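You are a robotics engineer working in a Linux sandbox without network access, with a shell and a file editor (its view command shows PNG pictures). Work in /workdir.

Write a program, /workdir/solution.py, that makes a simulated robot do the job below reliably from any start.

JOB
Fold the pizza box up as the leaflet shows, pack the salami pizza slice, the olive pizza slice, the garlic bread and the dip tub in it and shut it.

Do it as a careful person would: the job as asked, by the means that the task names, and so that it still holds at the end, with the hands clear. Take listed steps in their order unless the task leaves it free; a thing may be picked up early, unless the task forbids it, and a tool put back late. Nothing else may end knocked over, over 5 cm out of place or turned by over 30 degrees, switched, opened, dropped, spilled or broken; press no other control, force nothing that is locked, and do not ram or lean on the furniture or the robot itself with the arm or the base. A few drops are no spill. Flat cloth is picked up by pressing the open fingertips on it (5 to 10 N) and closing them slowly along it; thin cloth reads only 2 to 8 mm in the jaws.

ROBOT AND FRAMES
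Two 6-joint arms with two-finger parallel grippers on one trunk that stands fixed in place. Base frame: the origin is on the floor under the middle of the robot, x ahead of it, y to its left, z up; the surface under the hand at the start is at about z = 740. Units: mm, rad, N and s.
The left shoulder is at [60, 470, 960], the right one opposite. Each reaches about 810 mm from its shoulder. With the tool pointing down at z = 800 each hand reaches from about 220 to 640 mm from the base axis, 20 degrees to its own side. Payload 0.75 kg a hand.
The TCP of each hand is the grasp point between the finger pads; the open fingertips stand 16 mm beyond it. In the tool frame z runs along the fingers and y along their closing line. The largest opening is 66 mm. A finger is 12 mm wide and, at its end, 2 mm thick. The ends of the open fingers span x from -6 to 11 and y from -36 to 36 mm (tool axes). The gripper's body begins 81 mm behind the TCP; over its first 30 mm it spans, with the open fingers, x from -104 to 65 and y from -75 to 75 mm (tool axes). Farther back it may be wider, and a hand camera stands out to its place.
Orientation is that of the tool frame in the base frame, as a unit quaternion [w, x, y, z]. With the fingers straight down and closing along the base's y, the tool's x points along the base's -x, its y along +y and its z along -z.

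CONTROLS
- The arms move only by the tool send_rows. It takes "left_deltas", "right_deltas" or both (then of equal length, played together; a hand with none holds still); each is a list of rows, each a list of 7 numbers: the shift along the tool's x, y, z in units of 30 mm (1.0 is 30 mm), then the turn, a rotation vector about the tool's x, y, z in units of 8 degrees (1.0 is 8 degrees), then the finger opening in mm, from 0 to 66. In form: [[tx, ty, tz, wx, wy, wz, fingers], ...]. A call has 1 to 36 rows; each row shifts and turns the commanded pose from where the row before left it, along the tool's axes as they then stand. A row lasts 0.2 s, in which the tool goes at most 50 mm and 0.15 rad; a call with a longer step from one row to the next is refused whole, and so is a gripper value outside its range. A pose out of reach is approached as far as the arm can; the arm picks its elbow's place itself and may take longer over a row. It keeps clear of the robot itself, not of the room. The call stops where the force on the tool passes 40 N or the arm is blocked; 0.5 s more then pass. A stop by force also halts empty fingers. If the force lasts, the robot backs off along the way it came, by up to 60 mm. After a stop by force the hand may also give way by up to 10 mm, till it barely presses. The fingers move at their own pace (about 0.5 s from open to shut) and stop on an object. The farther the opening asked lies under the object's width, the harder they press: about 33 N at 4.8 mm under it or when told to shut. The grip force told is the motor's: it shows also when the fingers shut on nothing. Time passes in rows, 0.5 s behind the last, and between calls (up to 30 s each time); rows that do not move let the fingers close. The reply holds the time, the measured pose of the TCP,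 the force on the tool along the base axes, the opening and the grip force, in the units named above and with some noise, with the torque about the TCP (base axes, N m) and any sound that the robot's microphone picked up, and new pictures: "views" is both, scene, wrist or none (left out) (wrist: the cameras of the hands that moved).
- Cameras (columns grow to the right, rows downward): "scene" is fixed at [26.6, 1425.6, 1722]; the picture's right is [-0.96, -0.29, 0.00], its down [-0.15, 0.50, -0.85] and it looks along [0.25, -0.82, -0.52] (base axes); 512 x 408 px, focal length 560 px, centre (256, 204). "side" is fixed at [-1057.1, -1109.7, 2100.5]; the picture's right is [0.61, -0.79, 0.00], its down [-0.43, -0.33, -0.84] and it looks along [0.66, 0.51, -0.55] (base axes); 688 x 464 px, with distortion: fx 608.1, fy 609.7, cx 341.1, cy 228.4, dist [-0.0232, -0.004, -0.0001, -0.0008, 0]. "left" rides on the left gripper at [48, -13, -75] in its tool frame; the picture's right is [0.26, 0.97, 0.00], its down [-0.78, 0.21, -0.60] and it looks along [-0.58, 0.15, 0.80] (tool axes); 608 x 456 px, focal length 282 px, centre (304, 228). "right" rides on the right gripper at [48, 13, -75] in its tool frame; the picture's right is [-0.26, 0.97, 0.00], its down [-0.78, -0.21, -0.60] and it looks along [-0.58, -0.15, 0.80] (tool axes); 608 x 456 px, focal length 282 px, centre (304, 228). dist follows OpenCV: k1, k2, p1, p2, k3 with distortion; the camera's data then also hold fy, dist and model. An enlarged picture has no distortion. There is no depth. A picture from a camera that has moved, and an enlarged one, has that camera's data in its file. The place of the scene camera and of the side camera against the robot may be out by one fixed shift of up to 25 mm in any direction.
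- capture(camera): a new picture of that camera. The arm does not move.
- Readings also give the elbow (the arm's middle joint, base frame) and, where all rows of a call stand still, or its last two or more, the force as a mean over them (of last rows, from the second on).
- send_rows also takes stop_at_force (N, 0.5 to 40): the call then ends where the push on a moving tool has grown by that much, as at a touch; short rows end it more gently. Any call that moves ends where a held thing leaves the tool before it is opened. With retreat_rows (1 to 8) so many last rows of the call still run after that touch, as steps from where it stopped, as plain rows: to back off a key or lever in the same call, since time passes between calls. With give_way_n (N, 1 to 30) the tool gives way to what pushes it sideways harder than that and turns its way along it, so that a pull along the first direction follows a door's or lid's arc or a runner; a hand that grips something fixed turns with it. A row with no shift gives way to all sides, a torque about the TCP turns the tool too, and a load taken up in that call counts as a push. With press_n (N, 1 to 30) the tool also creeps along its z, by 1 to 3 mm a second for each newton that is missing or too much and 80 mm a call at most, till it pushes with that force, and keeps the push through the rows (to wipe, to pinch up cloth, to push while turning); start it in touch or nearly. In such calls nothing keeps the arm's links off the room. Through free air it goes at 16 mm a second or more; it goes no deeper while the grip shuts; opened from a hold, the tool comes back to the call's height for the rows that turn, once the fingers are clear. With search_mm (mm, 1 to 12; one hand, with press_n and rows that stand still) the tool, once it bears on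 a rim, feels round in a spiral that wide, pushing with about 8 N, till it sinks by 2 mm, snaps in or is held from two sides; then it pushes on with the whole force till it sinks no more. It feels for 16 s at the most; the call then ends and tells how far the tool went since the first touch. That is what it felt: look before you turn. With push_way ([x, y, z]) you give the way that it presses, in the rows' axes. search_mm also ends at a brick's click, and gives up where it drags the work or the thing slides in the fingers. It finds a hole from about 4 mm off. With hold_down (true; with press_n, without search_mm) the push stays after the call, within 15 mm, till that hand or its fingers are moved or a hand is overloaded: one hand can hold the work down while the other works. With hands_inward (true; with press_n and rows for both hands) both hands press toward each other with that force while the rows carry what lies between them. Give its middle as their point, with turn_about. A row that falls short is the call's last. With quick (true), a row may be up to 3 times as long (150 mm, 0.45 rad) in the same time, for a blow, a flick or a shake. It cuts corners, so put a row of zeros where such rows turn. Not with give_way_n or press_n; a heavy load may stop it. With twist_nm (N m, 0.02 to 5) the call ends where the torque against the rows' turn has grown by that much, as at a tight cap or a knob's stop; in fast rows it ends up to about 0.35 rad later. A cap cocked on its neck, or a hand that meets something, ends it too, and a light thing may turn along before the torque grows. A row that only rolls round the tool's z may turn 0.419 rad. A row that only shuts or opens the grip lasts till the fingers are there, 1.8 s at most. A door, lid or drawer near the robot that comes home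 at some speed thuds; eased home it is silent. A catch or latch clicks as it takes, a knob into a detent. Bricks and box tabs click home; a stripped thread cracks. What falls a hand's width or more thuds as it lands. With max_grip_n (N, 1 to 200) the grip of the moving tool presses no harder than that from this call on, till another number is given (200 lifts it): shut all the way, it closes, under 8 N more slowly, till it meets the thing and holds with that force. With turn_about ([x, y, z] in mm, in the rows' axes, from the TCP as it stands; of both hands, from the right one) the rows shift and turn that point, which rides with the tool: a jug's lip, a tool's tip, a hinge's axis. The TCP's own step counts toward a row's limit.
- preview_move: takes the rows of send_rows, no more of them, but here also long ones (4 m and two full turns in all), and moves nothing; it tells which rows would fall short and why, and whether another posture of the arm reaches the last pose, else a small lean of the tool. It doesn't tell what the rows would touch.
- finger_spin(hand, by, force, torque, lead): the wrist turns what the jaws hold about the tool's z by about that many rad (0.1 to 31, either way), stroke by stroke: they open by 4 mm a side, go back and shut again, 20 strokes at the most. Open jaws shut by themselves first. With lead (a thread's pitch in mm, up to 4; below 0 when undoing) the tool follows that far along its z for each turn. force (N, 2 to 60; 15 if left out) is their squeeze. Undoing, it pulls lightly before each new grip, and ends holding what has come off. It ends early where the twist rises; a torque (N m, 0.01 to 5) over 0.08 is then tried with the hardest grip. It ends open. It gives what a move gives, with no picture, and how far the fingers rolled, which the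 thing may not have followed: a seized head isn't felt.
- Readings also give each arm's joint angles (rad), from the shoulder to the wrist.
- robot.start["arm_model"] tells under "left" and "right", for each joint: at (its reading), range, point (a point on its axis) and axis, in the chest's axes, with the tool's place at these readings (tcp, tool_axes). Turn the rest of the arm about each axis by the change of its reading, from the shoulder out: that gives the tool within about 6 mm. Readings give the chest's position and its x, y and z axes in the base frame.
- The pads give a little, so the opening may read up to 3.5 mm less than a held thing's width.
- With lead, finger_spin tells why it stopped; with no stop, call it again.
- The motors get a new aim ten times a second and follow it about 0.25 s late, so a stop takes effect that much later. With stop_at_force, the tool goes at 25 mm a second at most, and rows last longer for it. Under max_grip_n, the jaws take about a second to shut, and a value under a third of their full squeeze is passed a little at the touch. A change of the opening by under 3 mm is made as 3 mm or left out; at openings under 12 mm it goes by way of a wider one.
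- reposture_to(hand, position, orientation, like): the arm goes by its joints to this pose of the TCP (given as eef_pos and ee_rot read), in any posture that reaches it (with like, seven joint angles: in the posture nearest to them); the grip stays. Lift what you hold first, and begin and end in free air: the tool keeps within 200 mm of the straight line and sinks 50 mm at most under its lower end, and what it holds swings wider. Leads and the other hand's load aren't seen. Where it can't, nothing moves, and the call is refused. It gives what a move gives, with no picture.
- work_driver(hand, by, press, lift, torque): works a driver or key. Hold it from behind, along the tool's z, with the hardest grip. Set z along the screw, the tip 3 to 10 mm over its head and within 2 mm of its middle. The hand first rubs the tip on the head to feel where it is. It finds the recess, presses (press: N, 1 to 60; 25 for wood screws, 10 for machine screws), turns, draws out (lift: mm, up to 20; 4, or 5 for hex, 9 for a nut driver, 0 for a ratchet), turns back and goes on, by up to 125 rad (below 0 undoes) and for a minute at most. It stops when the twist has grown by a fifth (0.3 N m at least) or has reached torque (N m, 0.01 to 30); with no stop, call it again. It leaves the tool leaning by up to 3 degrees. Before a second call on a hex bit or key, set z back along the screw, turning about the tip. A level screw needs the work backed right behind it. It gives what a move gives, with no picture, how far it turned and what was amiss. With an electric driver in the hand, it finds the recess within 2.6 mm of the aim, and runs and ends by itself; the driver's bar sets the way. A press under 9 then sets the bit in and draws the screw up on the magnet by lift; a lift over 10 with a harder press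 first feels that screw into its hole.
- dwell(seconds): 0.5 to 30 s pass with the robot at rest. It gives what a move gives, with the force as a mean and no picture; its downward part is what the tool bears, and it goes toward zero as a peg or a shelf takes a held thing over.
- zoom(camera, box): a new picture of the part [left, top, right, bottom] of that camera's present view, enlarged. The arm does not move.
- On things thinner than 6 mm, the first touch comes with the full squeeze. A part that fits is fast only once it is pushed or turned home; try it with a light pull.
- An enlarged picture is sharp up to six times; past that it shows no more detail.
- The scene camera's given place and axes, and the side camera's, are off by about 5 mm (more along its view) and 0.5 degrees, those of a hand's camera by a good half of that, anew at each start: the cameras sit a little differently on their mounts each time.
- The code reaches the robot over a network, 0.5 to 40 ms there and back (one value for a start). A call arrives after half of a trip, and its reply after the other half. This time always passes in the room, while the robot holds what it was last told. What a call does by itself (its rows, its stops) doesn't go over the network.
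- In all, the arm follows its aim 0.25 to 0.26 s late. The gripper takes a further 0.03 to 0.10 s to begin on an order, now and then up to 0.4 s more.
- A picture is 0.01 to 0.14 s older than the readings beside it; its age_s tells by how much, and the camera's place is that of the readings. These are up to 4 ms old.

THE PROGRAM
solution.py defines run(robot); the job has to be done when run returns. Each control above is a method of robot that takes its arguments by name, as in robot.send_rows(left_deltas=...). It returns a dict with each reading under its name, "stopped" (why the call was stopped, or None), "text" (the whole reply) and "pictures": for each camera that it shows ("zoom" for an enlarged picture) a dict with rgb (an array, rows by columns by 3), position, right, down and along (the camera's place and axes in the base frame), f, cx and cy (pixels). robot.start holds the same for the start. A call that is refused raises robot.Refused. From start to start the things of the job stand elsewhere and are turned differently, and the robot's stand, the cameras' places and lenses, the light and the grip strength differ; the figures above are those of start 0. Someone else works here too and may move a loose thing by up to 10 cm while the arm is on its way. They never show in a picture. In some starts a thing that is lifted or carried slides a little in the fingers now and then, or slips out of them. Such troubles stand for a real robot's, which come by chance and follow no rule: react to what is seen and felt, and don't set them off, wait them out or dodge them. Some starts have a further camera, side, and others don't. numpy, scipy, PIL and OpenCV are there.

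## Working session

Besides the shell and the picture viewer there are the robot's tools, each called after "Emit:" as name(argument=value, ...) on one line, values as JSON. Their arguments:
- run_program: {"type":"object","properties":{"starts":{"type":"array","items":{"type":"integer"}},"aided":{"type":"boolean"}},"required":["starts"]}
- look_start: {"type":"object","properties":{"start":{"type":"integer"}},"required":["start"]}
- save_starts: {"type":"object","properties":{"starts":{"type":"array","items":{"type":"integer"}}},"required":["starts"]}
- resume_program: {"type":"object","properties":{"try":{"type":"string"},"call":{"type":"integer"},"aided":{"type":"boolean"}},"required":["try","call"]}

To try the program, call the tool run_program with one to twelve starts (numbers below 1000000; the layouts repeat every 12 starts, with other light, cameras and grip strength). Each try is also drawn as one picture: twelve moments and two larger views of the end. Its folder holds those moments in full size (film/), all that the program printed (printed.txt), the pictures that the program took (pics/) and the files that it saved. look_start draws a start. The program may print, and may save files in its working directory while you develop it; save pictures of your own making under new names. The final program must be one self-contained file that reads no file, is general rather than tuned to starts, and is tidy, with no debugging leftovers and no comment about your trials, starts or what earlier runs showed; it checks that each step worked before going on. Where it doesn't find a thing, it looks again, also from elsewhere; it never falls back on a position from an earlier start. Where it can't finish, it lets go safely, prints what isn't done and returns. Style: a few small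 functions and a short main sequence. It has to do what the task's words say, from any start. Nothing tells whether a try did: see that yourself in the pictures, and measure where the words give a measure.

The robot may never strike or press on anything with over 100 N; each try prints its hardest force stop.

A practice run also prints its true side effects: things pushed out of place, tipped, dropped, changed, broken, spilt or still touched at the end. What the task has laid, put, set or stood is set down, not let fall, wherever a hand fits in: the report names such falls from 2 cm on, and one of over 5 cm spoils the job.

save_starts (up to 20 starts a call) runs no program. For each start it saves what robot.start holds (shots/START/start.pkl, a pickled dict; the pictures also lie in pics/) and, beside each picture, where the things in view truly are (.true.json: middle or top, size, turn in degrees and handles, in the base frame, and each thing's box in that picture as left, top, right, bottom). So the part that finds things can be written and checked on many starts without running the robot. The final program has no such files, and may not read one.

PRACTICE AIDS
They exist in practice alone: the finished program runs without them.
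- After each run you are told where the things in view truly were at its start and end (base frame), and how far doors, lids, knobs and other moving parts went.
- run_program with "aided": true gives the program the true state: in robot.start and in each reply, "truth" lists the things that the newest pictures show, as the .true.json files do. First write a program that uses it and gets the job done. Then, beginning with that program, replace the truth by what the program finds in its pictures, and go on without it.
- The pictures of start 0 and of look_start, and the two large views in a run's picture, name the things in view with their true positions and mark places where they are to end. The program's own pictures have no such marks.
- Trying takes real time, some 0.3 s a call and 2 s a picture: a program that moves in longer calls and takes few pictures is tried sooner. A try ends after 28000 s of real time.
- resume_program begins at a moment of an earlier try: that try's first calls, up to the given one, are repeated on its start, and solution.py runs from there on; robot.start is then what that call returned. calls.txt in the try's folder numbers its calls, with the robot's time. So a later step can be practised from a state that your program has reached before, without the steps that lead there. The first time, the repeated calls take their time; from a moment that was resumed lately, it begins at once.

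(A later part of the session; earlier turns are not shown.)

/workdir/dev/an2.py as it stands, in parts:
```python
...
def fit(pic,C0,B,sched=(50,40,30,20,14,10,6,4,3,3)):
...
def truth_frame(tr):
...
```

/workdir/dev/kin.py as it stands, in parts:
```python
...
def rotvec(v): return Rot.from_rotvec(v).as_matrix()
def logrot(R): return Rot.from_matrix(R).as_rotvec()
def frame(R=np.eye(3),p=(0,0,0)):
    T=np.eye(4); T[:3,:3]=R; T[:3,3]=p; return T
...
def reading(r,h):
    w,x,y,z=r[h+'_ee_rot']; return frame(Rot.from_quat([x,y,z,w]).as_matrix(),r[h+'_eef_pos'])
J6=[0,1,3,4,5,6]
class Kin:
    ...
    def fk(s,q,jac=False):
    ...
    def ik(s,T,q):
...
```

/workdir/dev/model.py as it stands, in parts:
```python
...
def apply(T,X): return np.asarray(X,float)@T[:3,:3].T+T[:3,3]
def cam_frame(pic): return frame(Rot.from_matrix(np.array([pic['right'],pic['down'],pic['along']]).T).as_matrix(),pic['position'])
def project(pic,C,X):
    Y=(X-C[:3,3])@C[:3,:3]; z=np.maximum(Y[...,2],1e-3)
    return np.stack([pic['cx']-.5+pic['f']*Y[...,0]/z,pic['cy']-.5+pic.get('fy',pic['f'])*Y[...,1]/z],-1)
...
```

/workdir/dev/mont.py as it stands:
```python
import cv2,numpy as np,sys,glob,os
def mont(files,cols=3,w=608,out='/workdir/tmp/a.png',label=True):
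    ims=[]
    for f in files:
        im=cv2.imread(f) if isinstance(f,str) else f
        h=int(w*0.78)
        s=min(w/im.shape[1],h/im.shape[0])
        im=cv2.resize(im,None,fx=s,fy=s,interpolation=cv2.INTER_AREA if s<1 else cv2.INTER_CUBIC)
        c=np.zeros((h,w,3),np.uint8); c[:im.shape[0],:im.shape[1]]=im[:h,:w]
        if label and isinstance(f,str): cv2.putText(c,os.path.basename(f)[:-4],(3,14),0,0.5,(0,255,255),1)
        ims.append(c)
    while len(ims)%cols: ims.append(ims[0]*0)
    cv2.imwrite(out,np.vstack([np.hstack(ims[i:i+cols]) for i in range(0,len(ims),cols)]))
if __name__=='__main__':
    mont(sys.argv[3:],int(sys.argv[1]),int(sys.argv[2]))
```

```bash
cd /workdir; cat > dev/an4.py <<'EOF'
import sys; sys.path.insert(0,'dev')
import pickle,numpy as np
from kin import *
from scipy.optimize import least_squares
np.set_printoptions(precision=2,suppress=True,linewidth=170)
for st in (1,2,7):
    L=pickle.load(open(f'runs/006_start{st}/log.pkl','rb'))
    for h in ('right','left'):
        K=Kin(L[0],h); T0=reading(L[0],h); D=[]
        qp=np.array(L[0][h+'_joint angles'])[J6]
        for r in L[1:]:
            if r['cmd'][0]!=h: continue
            qm,_=K.ik(reading(r,h),np.array(r[h+'_joint angles'])[J6]); D.append((qm,np.degrees(qm-qp),frame(r['cmd'][2],r['cmd'][1]),r)); qp=qm
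        if (st,h)==(1,'left'):
            print(D[10][3]['text'],D[10][2],D[9][2]); continue
        dq=np.array([d[1] for d in D]); Ji=[np.linalg.inv(K.fk(d[0],True)[1]) for d in D]; Fs=[K.fk(d[0]) for d in D]
        def E(x):
            G=frame(rotvec(np.radians(x[3:6])),T0[:3,3]+x[:3])@frame(p=-T0[:3,3]); out=[]
            for d,J,F in zip(D,Ji,Fs):
                C=G@d[2]; out.append(np.degrees(J@np.r_[F[:3,3]-C[:3,3],logrot(F[:3,:3]@C[:3,:3].T)]))
            return np.array(out)
        m=abs(dq)>.5
        res=lambda x:(E(x)-x[6:12]+x[12:18]*np.sign(dq))
        s=least_squares(lambda x:np.r_[res(x)[m]/.1,x[:3]/5,x[6:12]/.5],np.zeros(18),loss='soft_l1')
        R=res(s.x)
        print(st,h,'G',s.x[:6],'mid',s.x[6:12],'half',s.x[12:],'sd',np.array([R[m[:,j],j].std() for j in range(6)]))
        if (st,h)==(7,'right'): print(np.c_[dq,E(s.x)-s.x[6:12]][:36])
EOF
python3 dev/an4.py
```

```text
1 right G [-0.05 -0.12 10.33  1.37 -0.58 -0.01] mid [-0.1   0.86  0.08  0.12  0.24 -0.04] half [0.19 0.93 0.41 0.13 0.3  0.2 ] sd [0.13 0.36 0.18 0.31 0.23 0.28]
t: 154.7
left_eef_pos: [400.3, -96.9, 923.8]
left_ee_rot: [-0.029, 0.141, 0.95, -0.278]
left_contact_force: [-5.6, 7.4, 1.7]
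left_torque: [-0.23, -0.21, 0.11]
left_finger_gap: 65.9
left_grip_force: 0.1
left_joint angles: [0.901, 1.129, 0.0, 0.248, 0.447, 1.415, 0.614]
left_elbow: [244.1, 237.0, 1034.9]
left hand out of reach, approached as far as the arm can: row 3 (row 3: the arm is stretched; short by 12.0 mm and 0.0 rad)
right_eef_pos: [329.9, -449.8, 995.3]
right_ee_rot: [-0.004, 0.001, 1.0, 0.016]
right_contact_force: [3.1, 0.1, -2.3]
right_torque: [0.06, -0.13, 0.0]
right_finger_gap: 0.0
right_grip_force: 25.8
right_joint angles: [0.051, -0.26, 0.0, 2.068, 0.033, 1.34, 0.045]
right_elbow: [40.1, -470.9, 1265.0]
left joints allow a turn about the tool's z of: [3.665, -2.443]
chest position: [0.1, -0.1, 960.0]
chest axes: [[1.0, 0.0, 0.0], [0.0, 1.0, 0.0], [0.0, 0.0, 1.0]] [[  -0.96    0.25   -0.14  398.47]
 [   0.29    0.8    -0.53 -110.55]
 [  -0.02   -0.54   -0.84  925.58]
 [   0.      0.      0.      1.  ]] [[ -0.96   0.25  -0.14 394.  ]
 [  0.29   0.8   -0.53 -80.37]
 [ -0.02  -0.54  -0.84 923.49]
 [  0.     0.     0.     1.  ]]
2 right G [ 1.23  0.27 14.3   1.68 -0.57 -0.21] mid [ 0.13  1.32  0.2  -0.11 -0.14  0.05] half [0.17 0.96 0.51 0.11 0.28 0.26] sd [0.11 0.47 0.27 0.28 0.24 0.25]
2 left G [-1.19 -3.11 -1.32  0.46 -0.2  -1.25] mid [-1.    0.8  -0.3   0.24  0.33 -0.12] half [0.2  1.16 0.49 0.15 0.21 0.23] sd [0.11 0.36 0.41 0.45 0.27 0.5 ]
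7 right G [ 1.4  -0.29 12.54  1.48 -1.11 -0.09] mid [ 0.08  1.19  0.43 -0.01  0.12 -0.  ] half [0.18 0.98 0.55 0.17 0.32 0.19] sd [0.1  0.42 0.21 0.33 0.22 0.31]
[[ -18.29   -5.63   44.24    1.26  -31.8  -104.4     0.18   -1.17   -0.4    -0.22    0.44    0.66]
 [  -0.01    2.57   -1.99    0.06   -0.11   -0.13    0.15   -1.15    0.73   -0.16   -0.24    0.5 ]
 [   0.01   -1.92    4.79   -0.07   -1.27    0.09   -0.09    1.24   -0.48   -0.29    0.2     0.42]
 [ -13.14   -8.85   -4.99    4.18   14.19   43.81    0.2     1.06    0.54   -0.37   -0.27   -0.28]
 [   0.63    0.03   -1.53    0.06    0.26    1.08   -0.1    -0.11    0.55   -0.42   -0.26   -0.13]
 [  -1.86   -0.     -1.02   -0.08    1.15   -1.63    0.26   -0.2     0.38   -0.18   -0.08    0.28]
 [   4.97   -9.1    11.24   27.13  -17.11  -26.39   -0.05    0.99   -0.58   -0.83    0.33    0.69]
 [   0.33   -1.28    1.83    0.33   -0.74   -0.06   -0.08    0.98   -0.65   -0.68    0.3     0.71]
 [  -0.1     0.03   -2.29   -0.16    0.97    0.12    0.26   -0.89    0.35   -0.41   -0.12    0.32]
 [  26.14   18.97  -30.15  -29.52   10.86   93.95   -0.06   -0.86    0.6     0.12   -0.27   -0.1 ]
 [  -0.32    2.2    -3.99    0.      1.8    -0.11    0.19   -0.9     0.62    0.07   -0.27    0.29]
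 [   1.3    -0.03   -0.69   -0.12    1.8     1.39   -0.19    0.37    0.48    0.25   -0.23   -0.17]
 [  -0.09   -0.      7.35    7.02    3.78   39.1     0.34    1.24   -0.69   -0.25    0.32   -0.13]
 [   0.86   -0.51    0.76    0.13   -0.07    1.21   -0.08    1.61   -0.65   -0.17    0.31   -0.2 ]
 [  -2.19   -0.1     1.19    0.06   -1.01   -2.29    0.29    1.09   -0.53   -0.06    0.33    0.28]
 [ -19.11  -18.62   49.67    4.73  -53.68 -125.38    0.27    0.65   -0.46   -0.78    0.3     0.78]
 [   0.03   -0.03   -2.6    -0.84    1.25    1.12   -0.08   -0.98    0.69   -0.06   -0.46   -0.11]
 [   1.77   -3.23    5.27   -0.92   -1.12    2.46   -0.07    0.48   -0.46   -0.47    0.4     0.4 ]
 [  18.13   25.24  -53.45   -6.46   38.3   -26.33   -0.31   -0.94    0.88    0.32   -0.32    0.12]
 [   1.2     0.51   -1.06   -0.32    0.23    0.73   -0.16   -0.96    0.78    0.22   -0.42   -0.33]
 [  -2.06    1.74   -1.85    0.21    0.33   -2.12    0.26   -1.1     1.04   -0.01   -0.59    0.17]
 [  -0.66  -22.61   36.77   -6.94  -38.64   50.24   -0.06    1.01   -0.46    0.1     0.4     0.11]
 [   2.02   -0.     -0.45   -2.86   -0.03    4.37   -0.23   -0.4     0.53    0.52    0.28   -0.33]
 [  -3.73    0.     -0.02    5.92   -0.72   -8.7     0.24   -0.54   -0.15    0.04    0.38    0.31]
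 [   6.04    6.26  -18.61    8.64   23.42   77.34   -0.22   -0.98    0.62    0.22   -0.07   -0.43]
 [   0.2     1.67   -2.33   -0.11    0.53    0.73   -0.17   -0.95    0.45    0.3    -0.03   -0.04]
 [   1.33    0.02    1.84   -0.41   -1.93    1.11   -0.23   -0.23   -0.6     0.27    0.44   -0.16]
 [  -1.44    5.51   -6.66   -9.62   28.85   37.4     0.14   -0.98    0.63    0.44   -0.6    -0.46]
 [  -0.07    0.12   -1.06   -0.05    1.5     0.39   -0.12   -0.65    0.39    0.37   -0.12   -0.27]
 [   1.05    0.58   -1.32    0.02    0.25    1.21   -0.35   -0.98    0.57    0.31   -0.43   -0.32]
 [ -12.33  -24.19   29.18   -1.03  -29.28  -46.48    0.11    0.89   -0.49    0.      0.44    0.14]
 [  -0.66   -0.09    2.23    0.53   -2.18   -0.84    0.13    0.74   -0.59    0.14    0.65    0.2 ]
 [  -0.26   -0.05   -0.06    0.25    0.02   -0.53    0.06    0.38    0.39    0.29   -0.06   -0.07]
 [ -17.33    9.7     1.4    30.51    1.67 -154.35    0.11   -1.13    0.59    0.04   -0.36    0.29]
 [   0.25    4.61   -1.93    1.11   -1.95   -1.55   -0.23   -1.04    0.66   -0.19    0.06    0.09]
 [  -0.55   -1.29   -0.57   -1.69    3.      1.72    0.14    1.12    0.48    0.09   -0.57   -0.17]]
7 left G [ -3.75 -11.     3.1   -0.35  -0.33  -2.02] mid [-2.14  1.16  0.36 -0.14 -0.13 -0.35] half [0.15 0.98 0.48 0.13 0.25 0.29] sd [0.11 0.4  0.38 0.48 0.29 0.58]
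```

```bash
cd /workdir
python3 - <<'EOF'
import cv2,numpy as np,sys,pickle
sys.path.insert(0,'dev')
from model import *
from mont import mont
L=pickle.load(open('runs/006_start7/log.pkl','rb')); ims=[]
for h in ('right','left'):
  for want in (0,66):
    r=[r for r in L[1:] if h in r['pictures'] and abs(r[h+'_finger_gap']-want)<3][2]; pic=r['pictures'][h]
    T=reading(r,h); C=cam_frame(pic); print(h,r[h+'_finger_gap'],np.round(np.linalg.inv(T)@C,4))
    for sy in ((0,) if want==0 else (-1,1)):
        x=project(pic,C,apply(T,[[0,sy*33,16],[6,sy*33,16],[-6,sy*33,16],[0,sy*33,0]]))
        c=x[0].astype(int)-40; im=cv2.resize(pic['rgb'][c[1]:c[1]+80,c[0]:c[0]+80,::-1],None,fx=6,fy=6,interpolation=cv2.INTER_CUBIC)
        for p,col in zip(x,[(0,0,255),(0,255,0),(255,0,0),(255,0,255)]): cv2.circle(im,tuple(((p-c+.5)*6).astype(int)),3,col,-1)
        ims.append(im)
mont(ims,3,480)
EOF
```

```text
right 0.0 [[-2.55800e-01 -7.76000e-01 -5.76500e-01  4.79167e+01]
 [ 9.66700e-01 -2.06500e-01 -1.51000e-01  1.22041e+01]
 [-1.90000e-03 -5.96000e-01  8.03000e-01 -7.40477e+01]
 [ 0.00000e+00  0.00000e+00  0.00000e+00  1.00000e+00]]
right 65.9 [[-2.53700e-01 -7.76500e-01 -5.76800e-01  4.91382e+01]
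 [ 9.67300e-01 -2.03700e-01 -1.51200e-01  1.31179e+01]
 [-1.00000e-04 -5.96300e-01  8.02800e-01 -7.41844e+01]
 [ 0.00000e+00  0.00000e+00  0.00000e+00  1.00000e+00]]
left 0.0 [[ 2.57700e-01 -7.74600e-01 -5.77500e-01  4.77163e+01]
 [ 9.66200e-01  2.06100e-01  1.54700e-01 -1.28117e+01]
 [-8.00000e-04 -5.97900e-01  8.01600e-01 -7.52801e+01]
 [ 0.00000e+00  0.00000e+00  0.00000e+00  1.00000e+00]]
left 65.9 [[ 2.57400e-01 -7.74500e-01 -5.77800e-01  4.79014e+01]
 [ 9.66300e-01  2.06300e-01  1.53800e-01 -1.27674e+01]
 [ 1.00000e-04 -5.97900e-01  8.01600e-01 -7.49060e+01]
 [ 0.00000e+00  0.00000e+00  0.00000e+00  1.00000e+00]]
```

View /workdir/tmp/a.png

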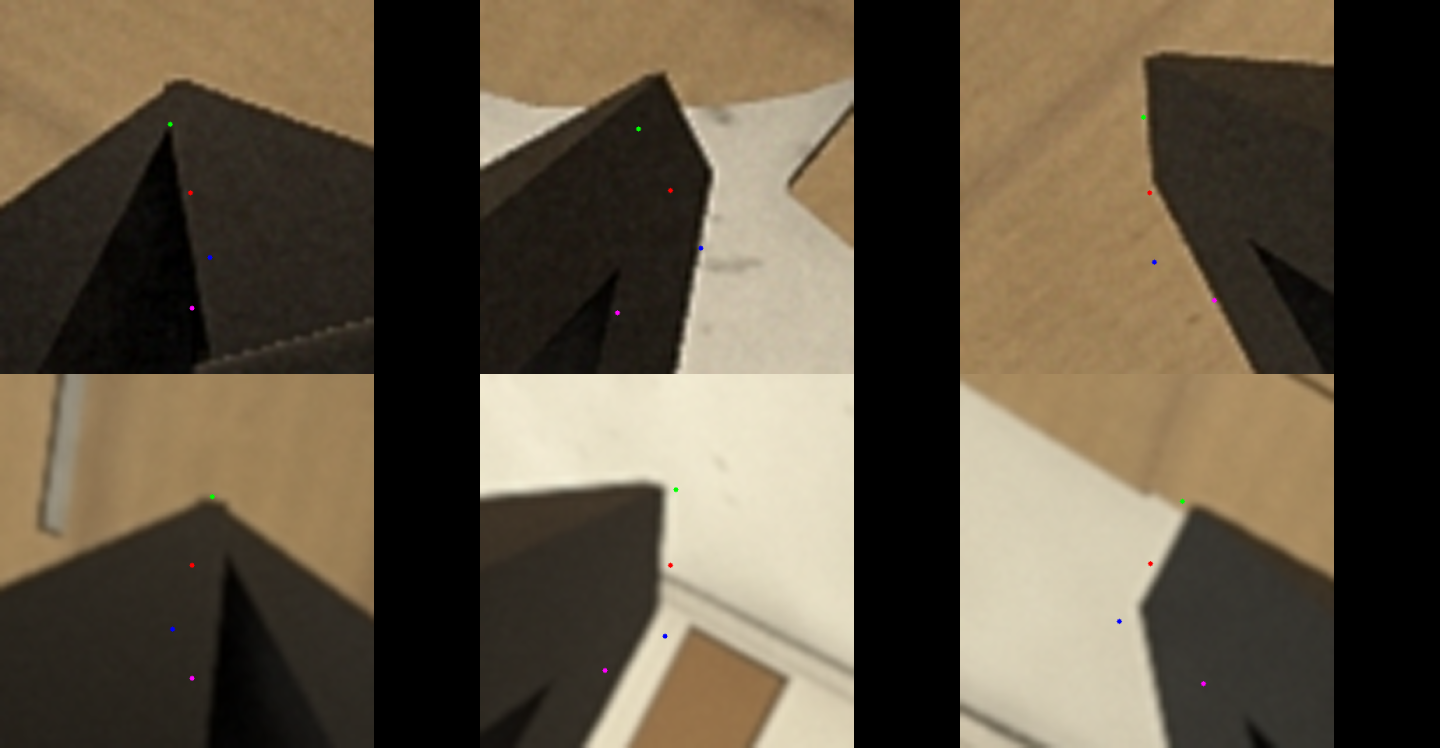

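```bash
cd /workdir; python3 - <<'EOF'
import cv2,numpy as np,sys,pickle
sys.path.insert(0,'dev')
from model import *
np.set_printoptions(precision=2,suppress=True,linewidth=170)
L=pickle.load(open('runs/006_start7/log.pkl','rb')); ims=[]
for h in ('right',):
  for r in L[:40]:
    if h in r['pictures']:
        pic=r['pictures'][h]; M=np.linalg.inv(reading(r,h))@cam_frame(pic); print(h,M[:3,3],np.degrees(logrot(M[:3,:3])),pic['age_s'],r['t'],pic['f'])
for h in ('right','left'):
  Ms=[]
  for i in range(12):
    r=pickle.load(open(f'shots/{i}/start.pkl','rb')); pic=r['pictures'][h]; M=np.linalg.inv(reading(r,h))@cam_frame(pic); Ms.append(np.r_[M[:3,3],np.degrees(logrot(M[:3,:3])),pic['f'],pic['rgb'].shape[0],r['pictures']['scene']['f']])
  print(np.array(Ms))
EOF
```

```text
right [ 49.27  12.66 -73.84] [-25.73 -33.46 100.7 ] 0.037 0.0 282.2
right [ 48.72  13.59 -73.73] [-25.62 -33.36 100.65] 0.022 4.4 282.2
right [ 48.98  12.54 -73.9 ] [-25.64 -33.44 100.72] 0.027 9.8 282.2
right [ 49.22  13.05 -74.55] [-25.7  -33.32 100.69] 0.033 14.2 282.2
right [ 48.58  12.06 -74.27] [-25.77 -33.27 100.72] 0.048 19.6 282.2
right [ 47.92  12.2  -74.05] [-25.74 -33.25 100.83] 0.019 24.4 282.2
right [ 49.14  13.12 -74.18] [-25.7  -33.3  100.68] 0.022 31.6 282.2
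right [ 48.4   13.5  -74.21] [-25.61 -33.45 100.63] 0.037 36.9 282.2
right [ 49.12  13.24 -74.36] [-25.7  -33.38 100.73] 0.032 42.3 282.2
right [ 48.73  12.2  -74.35] [-25.73 -33.36 100.7 ] 0.046 48.7 282.2
right [ 48.31  11.7  -74.07] [-25.81 -33.34 100.71] 0.051 53.5 282.2
right [ 48.77  11.99 -74.6 ] [-25.7  -33.3  100.74] 0.023 58.3 282.2
right [ 48.85  13.87 -74.44] [-25.69 -33.37 100.74] 0.026 66.1 282.2
right [ 48.36  11.74 -74.04] [-25.79 -33.32 100.62] 0.05 75.7 282.2
[[ 48.26  13.56 -74.01 -25.74 -33.34 100.83 282.2  456.   560.5 ]
 [ 47.72  13.31 -74.08 -25.65 -33.37 100.82 282.2  456.   369.1 ]
 [ 47.37  12.06 -73.9  -25.63 -33.43 100.91 282.2  456.   560.5 ]
 [ 49.01  13.61 -74.08 -25.58 -33.31 100.8  282.2  456.   560.5 ]
 [ 49.04  14.16 -73.75 -25.55 -33.41 100.68 282.2  456.   331.4 ]
 [ 47.12  12.85 -73.85 -25.78 -33.57 100.86 282.2  456.   427.7 ]
 [ 49.44  12.36 -74.03 -25.6  -33.43 100.78 282.2  456.   560.5 ]
 [ 49.27  12.66 -73.84 -25.73 -33.46 100.7  282.2  456.   508.  ]
 [ 47.39  13.85 -74.02 -25.65 -33.26 101.03 282.2  456.   390.9 ]
 [ 46.92  12.11 -73.57 -25.62 -33.33 100.86 282.2  456.   497.6 ]
 [ 48.57  13.75 -74.05 -25.69 -33.2  100.74 282.2  456.   519.8 ]
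 [ 47.14  12.31 -73.97 -25.75 -33.45 100.72 282.2  456.   401.9 ]]
[[ 48.18 -13.64 -75.2  -31.12 -24.    72.4  282.2  456.   560.5 ]
 [ 48.23 -13.14 -75.4  -31.05 -23.95  72.39 282.2  456.   369.1 ]
 [ 48.8  -12.25 -74.94 -31.03 -24.01  72.51 282.2  456.   560.5 ]
 [ 47.8  -13.2  -75.32 -31.   -23.9   72.51 282.2  456.   560.5 ]
 [ 47.6  -13.05 -75.4  -31.01 -23.95  72.43 282.2  456.   331.4 ]
 [ 48.8  -12.65 -75.39 -31.11 -24.13  72.57 282.2  456.   427.7 ]
 [ 47.58 -12.74 -75.3  -31.12 -23.85  72.41 282.2  456.   560.5 ]
 [ 47.9  -12.5  -75.12 -31.19 -23.91  72.33 282.2  456.   508.  ]
 [ 48.13 -13.34 -75.25 -31.18 -23.88  72.54 282.2  456.   390.9 ]
 [ 48.73 -12.35 -75.54 -31.09 -23.84  72.45 282.2  456.   497.6 ]
 [ 47.88 -13.29 -75.37 -31.11 -23.82  72.37 282.2  456.   519.8 ]
 [ 48.75 -12.55 -75.14 -31.14 -24.    72.41 282.2  456.   401.9 ]]
```

```bash
cd /workdir; cat > dev/an3.py <<'EOF'
import sys; sys.path.insert(0,'dev')
import pickle
from model import *
from scipy.optimize import least_squares
np.set_printoptions(precision=2,suppress=True,linewidth=190)
O=pickle.load(open('tmp/poses.pkl','rb'))
for st in (1,2,7):
  for h in ('right','left'):
    D=[o for o in O if o['st']==st and o['h']==h and o['n']>70]; K=Kin(D[0]['start'],h)
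    Ms=np.array([np.linalg.inv(o['T'])@o['C0'] for o in D]); M=frame(Rot.from_matrix(Ms[:,:3,:3]).mean().as_matrix(),Ms[:,:3,3].mean(0))
    for o in D:
        o['W']=np.linalg.cholesky(np.linalg.inv(o['cov']*.1+np.diag([.2,.2,.2,.03,.03,.03])**2)).T; o['sg']=np.sign(o['q']-o['qp'])
    # what does the deviation follow?
    dv=np.array([o['T'][:3,:3]@(m[:3,3]-M[:3,3]) for o,m in zip(D,Ms)])
    A=np.vstack([np.c_[o['T'][:3,:3],np.eye(3)] for o in D]); s=np.linalg.lstsq(A,dv.ravel(),rcond=None)[0]; print(st,h,'world shift',s,'res',(A@s-dv.ravel()).std(),dv.std())
    for mode in ('pic','tcp','cam'):
        for o in D:
            o['qq']=K.ik(o['C0']@np.linalg.inv(M) if mode=='cam' else o['T'],o['q'])[0]; o['M']=np.linalg.inv(o['T'])@o['C0'] if mode=='pic' else M
        def pred(x,o):
            dq=x[:6]+x[18:24]*o['sg']
            T=frame(rotvec(np.radians(x[27:30])),x[24:27])@K.fk(o['qq']+np.radians(dq))
            return T@frame(rotvec(np.radians(x[9:12])),x[6:9])
        def err(x,o):
            C=pred(x,o)@o['M']; return np.r_[o['C'][:3,3]-C[:3,3],np.degrees(logrot(o['C'][:3,:3]@C[:3,:3].T))]
        sd=np.array([3]*6+[5]*3+[1]*3+[1e-4]*6+[.3]*6+[2]*3+[.1]*3)
        s=least_squares(lambda y:np.r_[np.concatenate([o['W']@err(y*sd,o) for o in D]),y],np.zeros(30),loss='soft_l1',f_scale=3)
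        x=s.x*sd
        print('   ',mode,len(D),'cost %.0f'%s.cost,'off',x[:6],'mount',x[6:12],'play',x[18:24],'base',x[24:])
EOF
python3 dev/an3.py
```

```text
1 right world shift [ 0.46 -0.31 -0.75  0.6   0.9  -0.55] res 0.14898634938459115 0.3621654141484394
    pic 21 cost 298 off [-0.54  0.09 -0.2   0.78  2.46  1.82] mount [ 1.39 -1.35  0.23  0.07 -0.08  0.2 ] play [-0.06 -0.03 -0.02 -0.04 -0.05 -0.32] base [ 5.79 -0.96 -0.39 -0.03 -0.    0.09]
    tcp 21 cost 298 off [-0.57  0.08 -0.2   0.8   2.48  1.76] mount [ 1.74 -1.84 -0.84  0.08 -0.12  0.19] play [-0.05 -0.02 -0.01 -0.05 -0.05 -0.33] base [ 5.63  0.09 -1.1  -0.04  0.03  0.09]
    cam 21 cost 295 off [-0.54  0.1  -0.21  0.77  2.46  1.83] mount [ 1.41 -1.32  0.25  0.08 -0.07  0.2 ] play [-0.06 -0.03 -0.02 -0.04 -0.05 -0.32] base [ 5.91 -0.96 -0.41 -0.02 -0.01  0.09]
1 left world shift [ 0.02  0.54  0.34 -0.25 -0.39  0.64] res 0.16603177740582054 0.3138575999970431
    pic 19 cost 466 off [ 0.62  0.13  0.02 -2.48  1.4   0.14] mount [ 1.31 -1.4  -0.52  0.17  0.03 -0.02] play [-0.09 -0.02 -0.02 -0.07 -0.1  -0.1 ] base [ 2.28 -0.29 -2.07 -0.02  0.23 -0.05]
    tcp 19 cost 461 off [ 0.61  0.09  0.02 -2.48  1.45  0.12] mount [ 1.24 -0.71 -0.76  0.18  0.01 -0.01] play [-0.08 -0.01 -0.01 -0.07 -0.09 -0.1 ] base [ 1.68 -0.93 -2.2  -0.    0.25 -0.04]
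    cam 19 cost 464 off [ 0.62  0.13  0.02 -2.48  1.4   0.14] mount [ 1.29 -1.39 -0.49  0.17  0.02 -0.02] play [-0.09 -0.02 -0.02 -0.07 -0.1  -0.1 ] base [ 2.31 -0.25 -2.06 -0.02  0.22 -0.05]
2 right world shift [ 0.42  0.62 -0.61  1.06 -0.53 -0.72] res 0.13084291831976522 0.5885817195536254
    pic 21 cost 93 off [ 0.11 -0.02  0.15 -0.73  2.39 -0.17] mount [-2.66 -3.43  5.85  0.13  0.04 -0.02] play [-0.01  0.01  0.02  0.01 -0.   -0.04] base [5.91 1.57 1.82 0.05 0.06 0.09]
    tcp 21 cost 108 off [ 0.06 -0.02  0.13 -0.7   2.46 -0.21] mount [-2.39 -2.75  5.23  0.12 -0.   -0.02] play [-0.01 -0.    0.   -0.01 -0.02 -0.04] base [ 6.61  0.14  0.8  -0.02  0.06  0.1 ]
    cam 21 cost 92 off [ 0.1  -0.02  0.15 -0.74  2.39 -0.18] mount [-2.63 -3.44  5.87  0.13  0.05 -0.02] play [-0.01  0.01  0.02  0.01  0.   -0.05] base [5.9  1.68 1.88 0.05 0.06 0.1 ]
2 left world shift [-0.3   0.24  0.49 -0.51  0.07  0.52] res 0.1821802351510648 0.2771881009424229
    pic 21 cost 87 off [-0.27  0.1   0.33  0.21  0.68  2.92] mount [-0.05 -1.74  0.05 -0.07  0.   -0.31] play [-0.01 -0.01 -0.01  0.   -0.02 -0.04] base [ 7.3   4.81 -1.6   0.22 -0.24 -0.09]
    tcp 21 cost 85 off [-0.2   0.07  0.36  0.23  0.7   2.94] mount [-0.35 -1.32  0.28 -0.17 -0.06 -0.31] play [-0.01 -0.   -0.02 -0.   -0.03 -0.03] base [ 6.64  3.39 -0.86  0.13 -0.18 -0.09]
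    cam 21 cost 87 off [-0.27  0.11  0.33  0.22  0.67  2.92] mount [-0.03 -1.72  0.09 -0.07  0.   -0.31] play [-0.01 -0.01 -0.01 -0.   -0.02 -0.04] base [ 7.44  4.79 -1.56  0.22 -0.24 -0.09]
7 right world shift [-0.61  0.12 -0.28 -0.82 -0.47 -0.45] res 0.15744901874298772 0.36337486632991156
    pic 21 cost 73 off [ 0.04  0.01 -0.09 -0.16  0.06  3.45] mount [ 1.9  -1.25 -5.14 -0.08 -0.23  0.36] play [ 0.01 -0.01  0.01 -0.01 -0.   -0.08] base [-1.62  0.35  1.76 -0.01  0.14 -0.03]
    tcp 21 cost 87 off [ 0.05  0.13 -0.16 -0.24  0.09  3.5 ] mount [ 1.42 -1.07 -5.29 -0.07 -0.22  0.36] play [ 0.01 -0.01  0.01 -0.02 -0.02 -0.07] base [-1.64  1.52  1.94  0.1   0.09 -0.03]
    cam 21 cost 72 off [ 0.04  0.01 -0.09 -0.16  0.06  3.45] mount [ 1.89 -1.28 -5.11 -0.08 -0.23  0.36] play [ 0.01 -0.01  0.01 -0.01 -0.   -0.08] base [-1.62  0.37  1.78 -0.01  0.14 -0.03]
7 left world shift [ 0.3  -0.06  0.29  0.38  0.14  0.29] res 0.16160459341470843 0.21506566334284852
    pic 21 cost 97 off [-0.87  0.29 -0.07  2.44  1.39 -4.87] mount [ 1.08 -0.18  1.14 -0.09  0.31  0.48] play [-0.   -0.01 -0.    0.   -0.02 -0.01] base [ 6.5   2.27 -0.12 -0.05 -0.2  -0.09]
    tcp 21 cost 110 off [-0.93  0.33 -0.16  2.45  1.43 -4.88] mount [ 1.37 -0.28  1.49 -0.06  0.38  0.48] play [-0.   -0.01  0.    0.02 -0.02  0.01] base [ 7.46  3.07 -0.45 -0.01 -0.27 -0.09]
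    cam 21 cost 95 off [-0.87  0.28 -0.07  2.44  1.39 -4.87] mount [ 1.1  -0.15  1.16 -0.09  0.31  0.48] play [-0.   -0.01 -0.    0.   -0.02 -0.01] base [ 6.48  2.19 -0.11 -0.05 -0.2  -0.09]
```

```bash
cd /workdir; cat > dev/arms.py <<'EOF'
import numpy as np, cv2, pickle
from model import *
np.set_printoptions(precision=1,suppress=True,linewidth=170)
SLACK=np.radians([.17,.95,.48,.14,.3,.23])
TIP=np.array([2.,0,16])
def unit(v): v=np.array(v,float); return v/np.linalg.norm(v)
def inv(T): return np.linalg.inv(T)
def small(d): return frame(rotvec(np.radians(d[3:6])),d[:3])
def tool(tip,z,y,at=TIP):
    """Tool pose that puts its point `at` on tip, fingers along z, closing along y."""
    z=unit(z); y=unit(y-z*(z@y)); R=np.c_[np.cross(y,z),y,z]
    return frame(R,np.array(tip,float)-R@np.array(at,float))
def between(A,B,step=20,deg=5,at=TIP):
    a,b=apply(A,at),apply(B,at); w=logrot(A[:3,:3].T@B[:3,:3])
    n=max(1,int(np.ceil(max(np.linalg.norm(b-a)/step,np.degrees(np.linalg.norm(w))/deg)-1e-6)))
    out=[]
    for t in np.arange(1,n+1)/n:
        R=A[:3,:3]@rotvec(w*t); out.append(frame(R,a+t*(b-a)-R@at))
    return out
class Arm(Kin):
    def __init__(s,start,h):
        super().__init__(start,h); s.name=h
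        s.cal=np.zeros(18)   # joint offsets, base shift/tilt, camera mount
        s.read(start); s.qc=s.q.copy(); s.side=np.zeros(6); s.gap=66.; s.aim=s.pose(); s.qa=s.q.copy()
    def read(s,r):
        s.q=s.ik(reading(r,s.name),np.array(r[s.name+'_joint angles'])[J6])[0]; s.force=np.array(r[s.name+'_contact_force']); s.opening=r[s.name+'_finger_gap']
    def base(s):
        p=frame(p=s.point[1]); return p@small(s.cal[6:12])@inv(p)
    def pose(s,q=None): return s.base()@s.fk((s.q if q is None else q)+np.radians(s.cal[:6]))
    def joints(s,T,q):
        o=np.radians(s.cal[:6]); q,e=s.ik(inv(s.base())@T,q+o); return q-o,e
    def rows(s,path):
        out=[]; C=s.fk(s.qc)
        for T,gap in path:
            q,e=s.joints(T,s.qa)
            if e>1: print('   !! out of reach',s.name,round(e,1),apply(T,TIP))
            s.side=np.clip(s.side+(q-s.qa)/np.radians(.12),-1,1)
            s.qa=q; s.qc=q+SLACK*s.side; N=s.fk(s.qc); D=inv(C)@N
            n=int(max(np.linalg.norm(D[:3,3])/48,np.linalg.norm(logrot(D[:3,:3]))/.145))+1
            for M in ([N] if n==1 else [frame(C[:3,:3]@rotvec(logrot(D[:3,:3])*t),C[:3,3]+t*(N[:3,3]-C[:3,3])) for t in np.arange(1,n+1)/n]):
                D=inv(C)@M; C=M
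                out.append([*map(float,D[:3,3]/30),*map(float,np.degrees(logrot(D[:3,:3]))/8),float(gap)])
            s.aim=T; s.gap=gap
        return out
class Rig:
    def __init__(s,robot):
        s.robot=robot; s.last=robot.start; s.arm={h:Arm(robot.start,h) for h in ('left','right')}; s.n=0
    def play(s,paths,free=False,**k):
        q0={h:s.arm[h].q for h in paths}
        rows={h:s.arm[h].rows(p) for h,p in paths.items()}; n=max(map(len,rows.values()))
        for h in rows: rows[h]+=[[0.]*6+[float(s.arm[h].gap)]]*(n-len(rows[h]))
        for i in range(0,n,36):
            kk={a:b for a,b in k.items() if a!='views' or i+36>=n}
            r=s.last=s.robot.send_rows(**{h+'_deltas':v[i:i+36] for h,v in rows.items()},**kk); s.n+=1
            for a in s.arm.values(): a.read(r)
            odd=[l for l in r['text'].split('\n') if not l.startswith(('t:','left_','right_','chest','left joints','right joints'))]
            if odd: print('   >>',odd)
            if r['stopped']:
                for h in paths:
                    a=s.arm[h]; a.qc=a.q.copy(); a.qa=a.q.copy(); a.side*=0; a.aim=a.pose()
                return r
        if free:
            for h in paths:
                a=s.arm[h]; moved=(abs(a.side)>.99)&(abs(a.q-q0[h])>np.radians(.3))
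                a.qc=np.where(moved,a.q+SLACK*a.side,a.qc); a.qa=a.q.copy()
                a.side=np.clip((a.qc-a.q)/SLACK,-1,1)
        return r
    def go(s,h,T,gap=None,step=22,deg=6,tol=None,**k):
        a=s.arm[h]; gap=a.gap if gap is None else gap
        for i in range(3):
            r=s.play({h:[(M,gap) for M in between(a.aim,T,step,deg)]},free=True,**k)
            if not r['stopped'] and (tol is None or np.linalg.norm(s.err(h,T))<tol): break
        return r
    def err(s,h,T=None):
        a=s.arm[h]; return apply(a.pose(),TIP)-apply(a.aim if T is None else T,TIP)
def calibrate(rig,B,obs):
    """dev: batch calibration against a known blank pose"""
    from scipy.optimize import least_squares
    from an2 import fit
    for h,a in rig.arm.items():
        D=[]
        for r in obs:
            if h in r['pictures'] and r.get('hand',h)==h:
                pic=r['pictures'][h]; C0=cam_frame(pic); C,n,med,cov=fit(pic,C0,B)
                if n>70: D.append((a.ik(reading(r,h),np.array(r[h+'_joint angles'])[J6])[0],inv(reading(r,h))@C0,C,np.linalg.cholesky(inv(cov*.1+np.diag([.4,.4,.4,.1,.1,.1])**2)).T))
        sd=np.array([1,.4,.4,2,2,3, 4,4,2,.2,.2,.2, 2,2,3,.3,.3,.3])
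        def res(y):
            a.cal=y*sd; out=[y]
            for q,M,C,W in D:
                P=a.pose(q)@small(a.cal[12:])@M; out.append(W@np.r_[C[:3,3]-P[:3,3],np.degrees(logrot(C[:3,:3]@P[:3,:3].T))])
            return np.concatenate(out)
        x=least_squares(res,np.zeros(18),loss='soft_l1',f_scale=3); a.cal=x.x*sd; a.aim=a.pose(a.qa)
        print(h,len(D),'cal',a.cal,'cost',round(x.cost))
def hinges(r): return {t['name'][10:]:round(t['now']) for t in r['truth'] if 'now' in t and abs(t['now'])>.6}
def boxpos(r):
    t=[t for t in r['truth'] if t['name']=='pizza box']
    return (t[0]['centre'],t[0]['yaw'],t[0]['tilt']) if t else None
def zoom_at(robot,P,half,cam='scene'):
    pic=robot.start['pictures'][cam] if cam in robot.start['pictures'] else robot.capture(camera=cam)['pictures'][cam]
    d=np.array(P)-pic['position']; z=d@pic['along']
    u=pic['cx']+pic['f']*(d@pic['right'])/z; v=pic['cy']+pic['f']*(d@pic['down'])/z; h=half*pic['f']/z; H,W=pic['rgb'].shape[:2]
    return robot.zoom(camera=cam,box=[int(max(0,u-h)),int(max(0,v-h*.8)),int(min(W,u+h)),int(min(H,v+h*.8))])
EOF
cat > dev/exp.py <<'EOF'
from arms import *
from an2 import truth_frame
def setup(robot):
    rig=Rig(robot); B=truth_frame(robot.start['truth']); obs=[]
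    P=lambda u,v,z=0:apply(B,[u,v,z]); D=lambda *d:B[:3,:3]@np.array(d,float)
    for h,views in (('right',[(P(-60,40,150),D(0,-.2,-1),D(0,-1,0)),(P(0,-20,130),D(0,-.4,-1),D(1,-.3,0)*-1),(P(0,150,110),D(0,0,-1),D(-1,-1,0))]),('left',[(P(-60,-120,150),D(0,.6,-1),D(0,-1,0)),(P(0,-60,120),D(0,.8,-1),D(1,-.3,0)),(P(-40,-150,100),D(0,.3,-1),D(.5,-1,0))])):
        for p,z,y in views:
            r=rig.go(h,tool(p,z,y),gap=66,views='wrist'); r['hand']=h; obs.append(r)
        if h=='right': rig.go(h,tool(P(40,200,150),D(0,0,-1),D(0,-1,0)),gap=0)
    calibrate(rig,B,obs)
    return rig,B,P,D
def save(rig,B,name='state.pkl'):
    pickle.dump((rig.arm,B,rig.n),open(name,'wb'))
EOF
cat > solution.py <<'EOF'
import sys,time; sys.path.insert(0,'/workdir/dev')
from exp import *
def run(robot):
    rig,B,P,D=setup(robot); Bi=inv(B)
    def rep(s,h,r):
        print(s,'t',r['t'],'tip',apply(Bi,apply(rig.arm[h].pose(),TIP)),'err',B[:3,:3].T@rig.err(h),'F',B[:3,:3].T@rig.arm[h].force,hinges(r),boxpos(r))
    zl,yl=D(-.2,.8,-1),D(1,0,0)
    r=rig.go('left',tool(P(-10,-60,30),zl,yl),gap=0,tol=1.5); rep('L above','left',r)
    for z in (12,6,3,0,-4,-8):
        r=rig.play({'left':[(T,0) for T in between(rig.arm['left'].aim,tool(P(-10,-60,z),zl,yl),5)]}); rep(f'L z{z}','left',r)
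    a=np.radians(30); zr,yr=D(-np.sin(a),0,-np.cos(a)),D(-1,0,0)
    r=rig.go('right',tool(P(160,50,60),zr,yr),gap=0)
    r=rig.go('right',tool(P(155,50,15),zr,yr),gap=0,tol=1.5); rep('R above','right',r)
    def to(u,z,step=4,**k):
        r=rig.play({'right':[(T,0) for T in between(rig.arm['right'].aim,tool(P(u,50,z),zr,yr),step)]},**k); rep(f'R {u:.0f} {z:.0f}','right',r)
    to(155,5); to(155,0); to(155,-3); to(149,-3); to(143,-3,views='wrist')
    for th in (5,10,20,30,45,60,75,90,105,120):
        rr=46.5 if th<25 else 40
        to(96.5+rr*np.cos(np.radians(th)),rr*np.sin(np.radians(th)))
        if th in (10,45,90): zoom_at(robot,P(60,0,30),200)
    for th in (110,100,90,80,70,60,50):
        to(96.5+rr*np.cos(np.radians(th)),rr*np.sin(np.radians(th)))
    to(150,80,15,views='wrist'); zoom_at(robot,P(60,0,30),200)
    for i in range(2): print(hinges(robot.dwell(seconds=10)))
EOF
```

```text
(no output)
```

Emit:
run_program(starts=[11], aided=true)

```text
start 11: the program ran to its end; ended at 80 s after 45 calls; force stops 0; side effects: pizza box is still touched; picture: runs/007_start11/film.png
truly, at the start (base frame, mm): pizza box middle [463.0, -104.0, 741.0], turned 176.0 degrees; salami pizza slice middle [687.0, 292.0, 762.0], turned -165.0 degrees; pizza box inside top [463.0, -106.0, 743.0], turned 176.0 degrees; olive pizza slice middle [599.0, 254.0, 762.0], turned 10.0 degrees; garlic bread middle [508.0, 243.0, 761.0], turned 108.0 degrees; dip tub middle [431.0, 227.0, 763.0], turned 102.0 degrees; pizza board middle [569.0, 257.0, 746.0], turned 102.0 degrees; pizza box right side middle [342.0, -97.0, 741.0], turned to 0.0 degrees (shut 90.0, open 0.0); pizza box right front ear middle [350.0, 30.0, 741.0], turned to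 -0.0 degrees (shut 90.0, open 0.0); pizza box right back ear middle [335.0, -222.0, 741.0], turned to 0.0 degrees (shut 90.0, open 0.0); pizza box front wall middle [470.0, 21.0, 741.0], turned to -0.0 degrees (shut 90.0, open 0.0); pizza box wall top middle [472.0, 49.0, 741.0], turned to 0.0 degrees (shut 90.0, open 0.0); pizza box inner wall middle [474.0, 75.0, 741.0], turned to 0.0 degrees (shut 90.0, open 0.0); pizza box back wall middle [455.0, -230.0, 741.0], turned to -0.0 degrees (shut 90.0, open 0.0); pizza box right lid wing middle [336.0, -346.0, 741.0], turned to 0.0 degrees (shut 90.0, open 0.0); pizza box left side middle [583.0, -112.0, 741.0], turned to 0.0 degrees (shut 90.0, open 0.0)
truly, at the end (base frame, mm): pizza box middle [466.0, -108.0, 741.0], turned 176.0 degrees; salami pizza slice middle [687.0, 292.0, 762.0], turned -165.0 degrees; pizza box inside top [465.0, -109.0, 743.0], turned 176.0 degrees; olive pizza slice middle [599.0, 254.0, 762.0], turned 10.0 degrees; garlic bread middle [508.0, 243.0, 761.0], turned 108.0 degrees; dip tub middle [431.0, 227.0, 763.0], turned 102.0 degrees; pizza box front wall middle [474.0, 18.0, 741.0], turned to 0.0 degrees (shut 90.0, open 0.0); pizza box wall top middle [476.0, 45.0, 742.0], turned to -0.0 degrees (shut 90.0, open 0.0); pizza box inner wall middle [478.0, 72.0, 742.0], turned to -0.0 degrees (shut 90.0, open 0.0); pizza box right side middle [345.0, -99.0, 741.0], turned to 0.0 degrees (shut 90.0, open 0.0); pizza box left front ear middle [594.0, 11.0, 741.0], turned to 0.0 degrees (shut 90.0, open 0.0); pizza box left side middle [586.0, -116.0, 741.0], turned to 0.0 degrees (shut 90.0, open 0.0); pizza box right back ear middle [337.0, -224.0, 741.0], turned to 0.0 degrees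 (shut 90.0, open 0.0); pizza box right front ear middle [354.0, 28.0, 741.0], turned to 0.0 degrees (shut 90.0, open 0.0); pizza box back wall middle [457.0, -233.0, 741.0], turned to 0.0 degrees (shut 90.0, open 0.0); pizza box left back ear middle [577.0, -241.0, 741.0], turned to 0.0 degrees (shut 90.0, open 0.0)
truly, parts that move: pizza box right side turns from 90 (shut) to 0 (open) degrees: 0 at the start, 0 to 0 on the way, 0 at the end; pizza box right front ear turns from 90 (shut) to 0 (open) degrees: -0 at the start, -0 to -0 on the way, 0 at the end; pizza box right back ear turns from 90 (shut) to 0 (open) degrees: 0 at the start, 0 to 0 on the way, 0 at the end; pizza box front wall turns from 90 (shut) to 0 (open) degrees: -0 at the start, -0 to -0 on the way, 0 at the end; pizza box wall top turns from 90 (shut) to 0 (open) degrees: 0 at the start, 0 to 0 on the way, -0 at the end; pizza box inner wall turns from 90 (shut) to 0 (open) degrees: 0 at the start, 0 to 0 on the way, -0 at the end; pizza box back wall turns from 90 (shut) to 0 (open) degrees: -0 at the start, -0 to -0 on the way, 0 at the end; pizza box right lid wing turns from 90 (shut) to 0 (open) degrees: 0 at the start, 0 to 0 on the way, -0 at the end
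 [5.6 8.1 3.9] {} ([465.0, -107.0, 741.0], 176.0, 0)
   !! out of reach right 64.0 [ 366.7 -148.5  779.5]
   !! out of reach right 62.3 [ 370.2 -148.7  779.1]
   !! out of reach right 60.5 [ 373.6 -148.9  778.6]
R 86 39 t 50.1 tip [83.7 48.1 50.2] err [-2.5 -1.9 11.6] F [5.9 9.6 4. ] {} ([465.0, -107.0, 741.0], 176.0, 0)
   !! out of reach right 59.5 [ 376.8 -149.1  777.3]
   !! out of reach right 58.5 [ 380.1 -149.3  776. ]
   !! out of reach right 57.4 [ 383.3 -149.5  774.6]
R 76 35 t 51.3 tip [74.  49.  45.8] err [-2.5 -1.  11.2] F [7.6 8.9 4.8] {} ([465.0, -107.0, 741.0], 176.0, 0)
   !! out of reach right 58.3 [ 380.1 -149.3  776.1]
   !! out of reach right 59.2 [ 377.  -149.1  777.6]
R 83 38 t 52.2 tip [80.5 52.4 45.8] err [-2.3  2.4  8.2] F [ -7.2 -12.2  -8.3] {} ([465.0, -107.0, 741.0], 176.0, 0)
   !! out of reach right 60.6 [ 373.6 -148.9  778.5]
   !! out of reach right 62.0 [ 370.2 -148.7  779.4]
R 90 39 t 53.2 tip [86.9 52.8 47.9] err [-2.7  2.8  8.5] F [ -7.5 -11.5  -8.9] {} ([465.0, -107.0, 741.0], 176.0, 0)
   !! out of reach right 63.9 [ 366.8 -148.5  779.7]
   !! out of reach right 65.7 [ 363.3 -148.2  780. ]
R 96 40 t 54.2 tip [93.3 51.2 48.6] err [-3.2  1.2  8.6] F [ -6.8 -10.5  -8.4] {} ([465.0, -107.0, 741.0], 176.0, 0)
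   !! out of reach right 68.0 [ 359.8 -148.   779.7]
   !! out of reach right 70.2 [ 356.4 -147.8  779.4]
R 103 39 t 55.2 tip [100.3  51.4  48.6] err [-3.2  1.4  9.2] F [ -6.9 -11.5  -8.5] {} ([465.0, -107.0, 741.0], 176.0, 0)
   !! out of reach right 72.8 [ 353.  -147.6  778.5]
   !! out of reach right 75.4 [ 349.6 -147.4  777.6]
R 110 38 t 56.2 tip [107.5  51.9  47. ] err [-2.7  1.9  9.4] F [ -5.1 -11.1  -7.4] {} ([465.0, -107.0, 741.0], 176.0, 0)
   !! out of reach right 78.2 [ 346.5 -147.2  776.1]
   !! out of reach right 81.1 [ 343.3 -147.   774.6]
R 116 35 t 57.1 tip [113.5  51.4  45.3] err [-3.   1.4 10.6] F [-4.  -7.1  0.1] {} ([465.0, -107.0, 741.0], 176.0, 0)
   !! out of reach right 84.1 [ 340.5 -146.8  772.6]
   !! out of reach right 87.2 [ 337.6 -146.7  770.6]
R 122 31 t 58.1 tip [119.   49.4  41.8] err [-3.2 -0.6 11.2] F [-0.7 -2.3  4.8] {} ([465.0, -107.0, 741.0], 176.0, 0)
   !! out of reach right 81.9 [ 330.7 -146.2  783. ]
   !! out of reach right 76.8 [ 323.8 -145.8  795.3]
   !! out of reach right 71.9 [ 316.8 -145.4  807.7]
   !! out of reach right 67.4 [ 309.9 -145.   820. ]
R 150 80 t 59.5 tip [146.4  50.5  90.3] err [-3.6  0.5 10.3] F [-4.3 -9.  -7.9] {} ([465.0, -107.0, 741.0], 176.0, 0)
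{}
{}
```

```bash
cd /workdir; head -32 runs/007*/printed.txt; python3 dev/mont.py 3 600 $(ls runs/007*/pics/*.png | tail -6)
```

```text
left 3 cal [ 0.2  0.3 -0.1 -0.2  1.6 -1.  10.7  6.6 -0.3 -0.1  0.2 -0.   4.5 -0.8 -1.9  0.7  1.5  0. ] cost 51
right 3 cal [-0.7 -0.2  0.1  1.5  0.9 -2.   1.2  1.   0.6 -0.  -0.1 -0.   0.9 -1.1  1.9  0.  -0.3 -0. ] cost 4
L above t 25.4 tip [ -9.3 -60.7  29.5] err [ 0.7 -0.7 -0.5] F [-4.3  2.6  3.2] {} ([463.0, -104.0, 741.0], 176.0, 0)
L z12 t 26.7 tip [-10.1 -57.8  14.4] err [-0.1  2.2  2.4] F [ 12.9 -11.4   6.4] {} ([463.0, -104.0, 741.0], 176.0, 0)
L z6 t 27.6 tip [-10.5 -57.4   8.6] err [-0.5  2.6  2.6] F [ 12.9 -11.3   6.9] {} ([463.0, -104.0, 741.0], 176.0, 0)
L z3 t 28.4 tip [-10.1 -57.    5.7] err [-0.1  3.   2.7] F [ 12.7 -11.5   7. ] {} ([463.0, -104.0, 741.0], 176.0, 0)
L z0 t 29.1 tip [-10.3 -57.2   2.6] err [-0.3  2.8  2.6] F [ 12.8 -10.4   7.3] {} ([463.0, -104.0, 741.0], 176.0, 0)
L z-4 t 29.8 tip [-11.6 -56.    1.4] err [-1.6  4.   5.4] F [ 11.8 -11.5   8.5] {} ([463.0, -105.0, 741.0], 176.0, 0)
L z-8 t 30.5 tip [-12.5 -54.6   1.4] err [-2.5  5.4  9.4] F [ 12.5 -11.3  11.6] {} ([464.0, -106.0, 741.0], 176.0, 0)
   !! out of reach right 15.8 [ 313.5 -164.3  811.8]
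   !! out of reach right 53.1 [ 306.7 -154.3  805.9]
   !! out of reach right 85.7 [ 299.9 -144.3  800. ]
   >> ['right hand out of reach, approached as far as the arm can: row 14 (row 14: joint 6 at its end (1 is at the shoulder); short by 5.0 mm and 0.017 rad)']
   !! out of reach right 95.4 [ 301.6 -144.4  785. ]
   !! out of reach right 105.6 [ 303.2 -144.6  770. ]
   !! out of reach right 116.2 [ 304.9 -144.7  755. ]
R above t 35.2 tip [154.7  49.   15.7] err [-0.3 -1.   0.7] F [3.  9.  6.2] {} ([464.0, -107.0, 741.0], 176.0, 0)
   !! out of reach right 118.8 [ 304.9 -144.7  751.7]
   !! out of reach right 121.4 [ 304.9 -144.7  748.3]
   !! out of reach right 124.0 [ 304.9 -144.7  745. ]
   >> ['right hand out of reach, approached as far as the arm can: row 1 (row 1: joint 6 at its end (1 is at the shoulder); short by 14.0 mm and 0.017 rad)']
R 155 5 t 36.0 tip [154.6  48.7  15.3] err [-0.4 -1.3 10.3] F [2.6 8.7 6. ] {} ([465.0, -107.0, 741.0], 176.0, 0)
   !! out of reach right 126.0 [ 304.9 -144.7  742.5]
   !! out of reach right 128.0 [ 304.9 -144.7  740. ]
R 155 0 t 36.9 tip [154.1  45.9  11.4] err [-0.9 -4.1 11.4] F [3.6 9.3 5.9] {} ([465.0, -107.0, 741.0], 176.0, 0)
   !! out of reach right 130.4 [ 304.9 -144.7  737. ]
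R 155 -3 t 37.7 tip [154.1  44.    9.7] err [-0.9 -6.  12.7] F [3.7 9.4 5.6] {} ([465.0, -107.0, 741.0], 176.0, 0)
   !! out of reach right 128.9 [ 307.9 -144.8  737. ]
   !! out of reach right 127.4 [ 310.9 -145.   737. ]
R 149 -3 t 38.6 tip [146.5  46.2   8.7] err [-2.5 -3.8 11.7] F [4.6 8.2 6.1] {} ([465.0, -107.0, 741.0], 176.0, 0)
   !! out of reach right 125.9 [ 313.9 -145.2  737. ]
   !! out of reach right 124.4 [ 316.9 -145.4  737. ]
```

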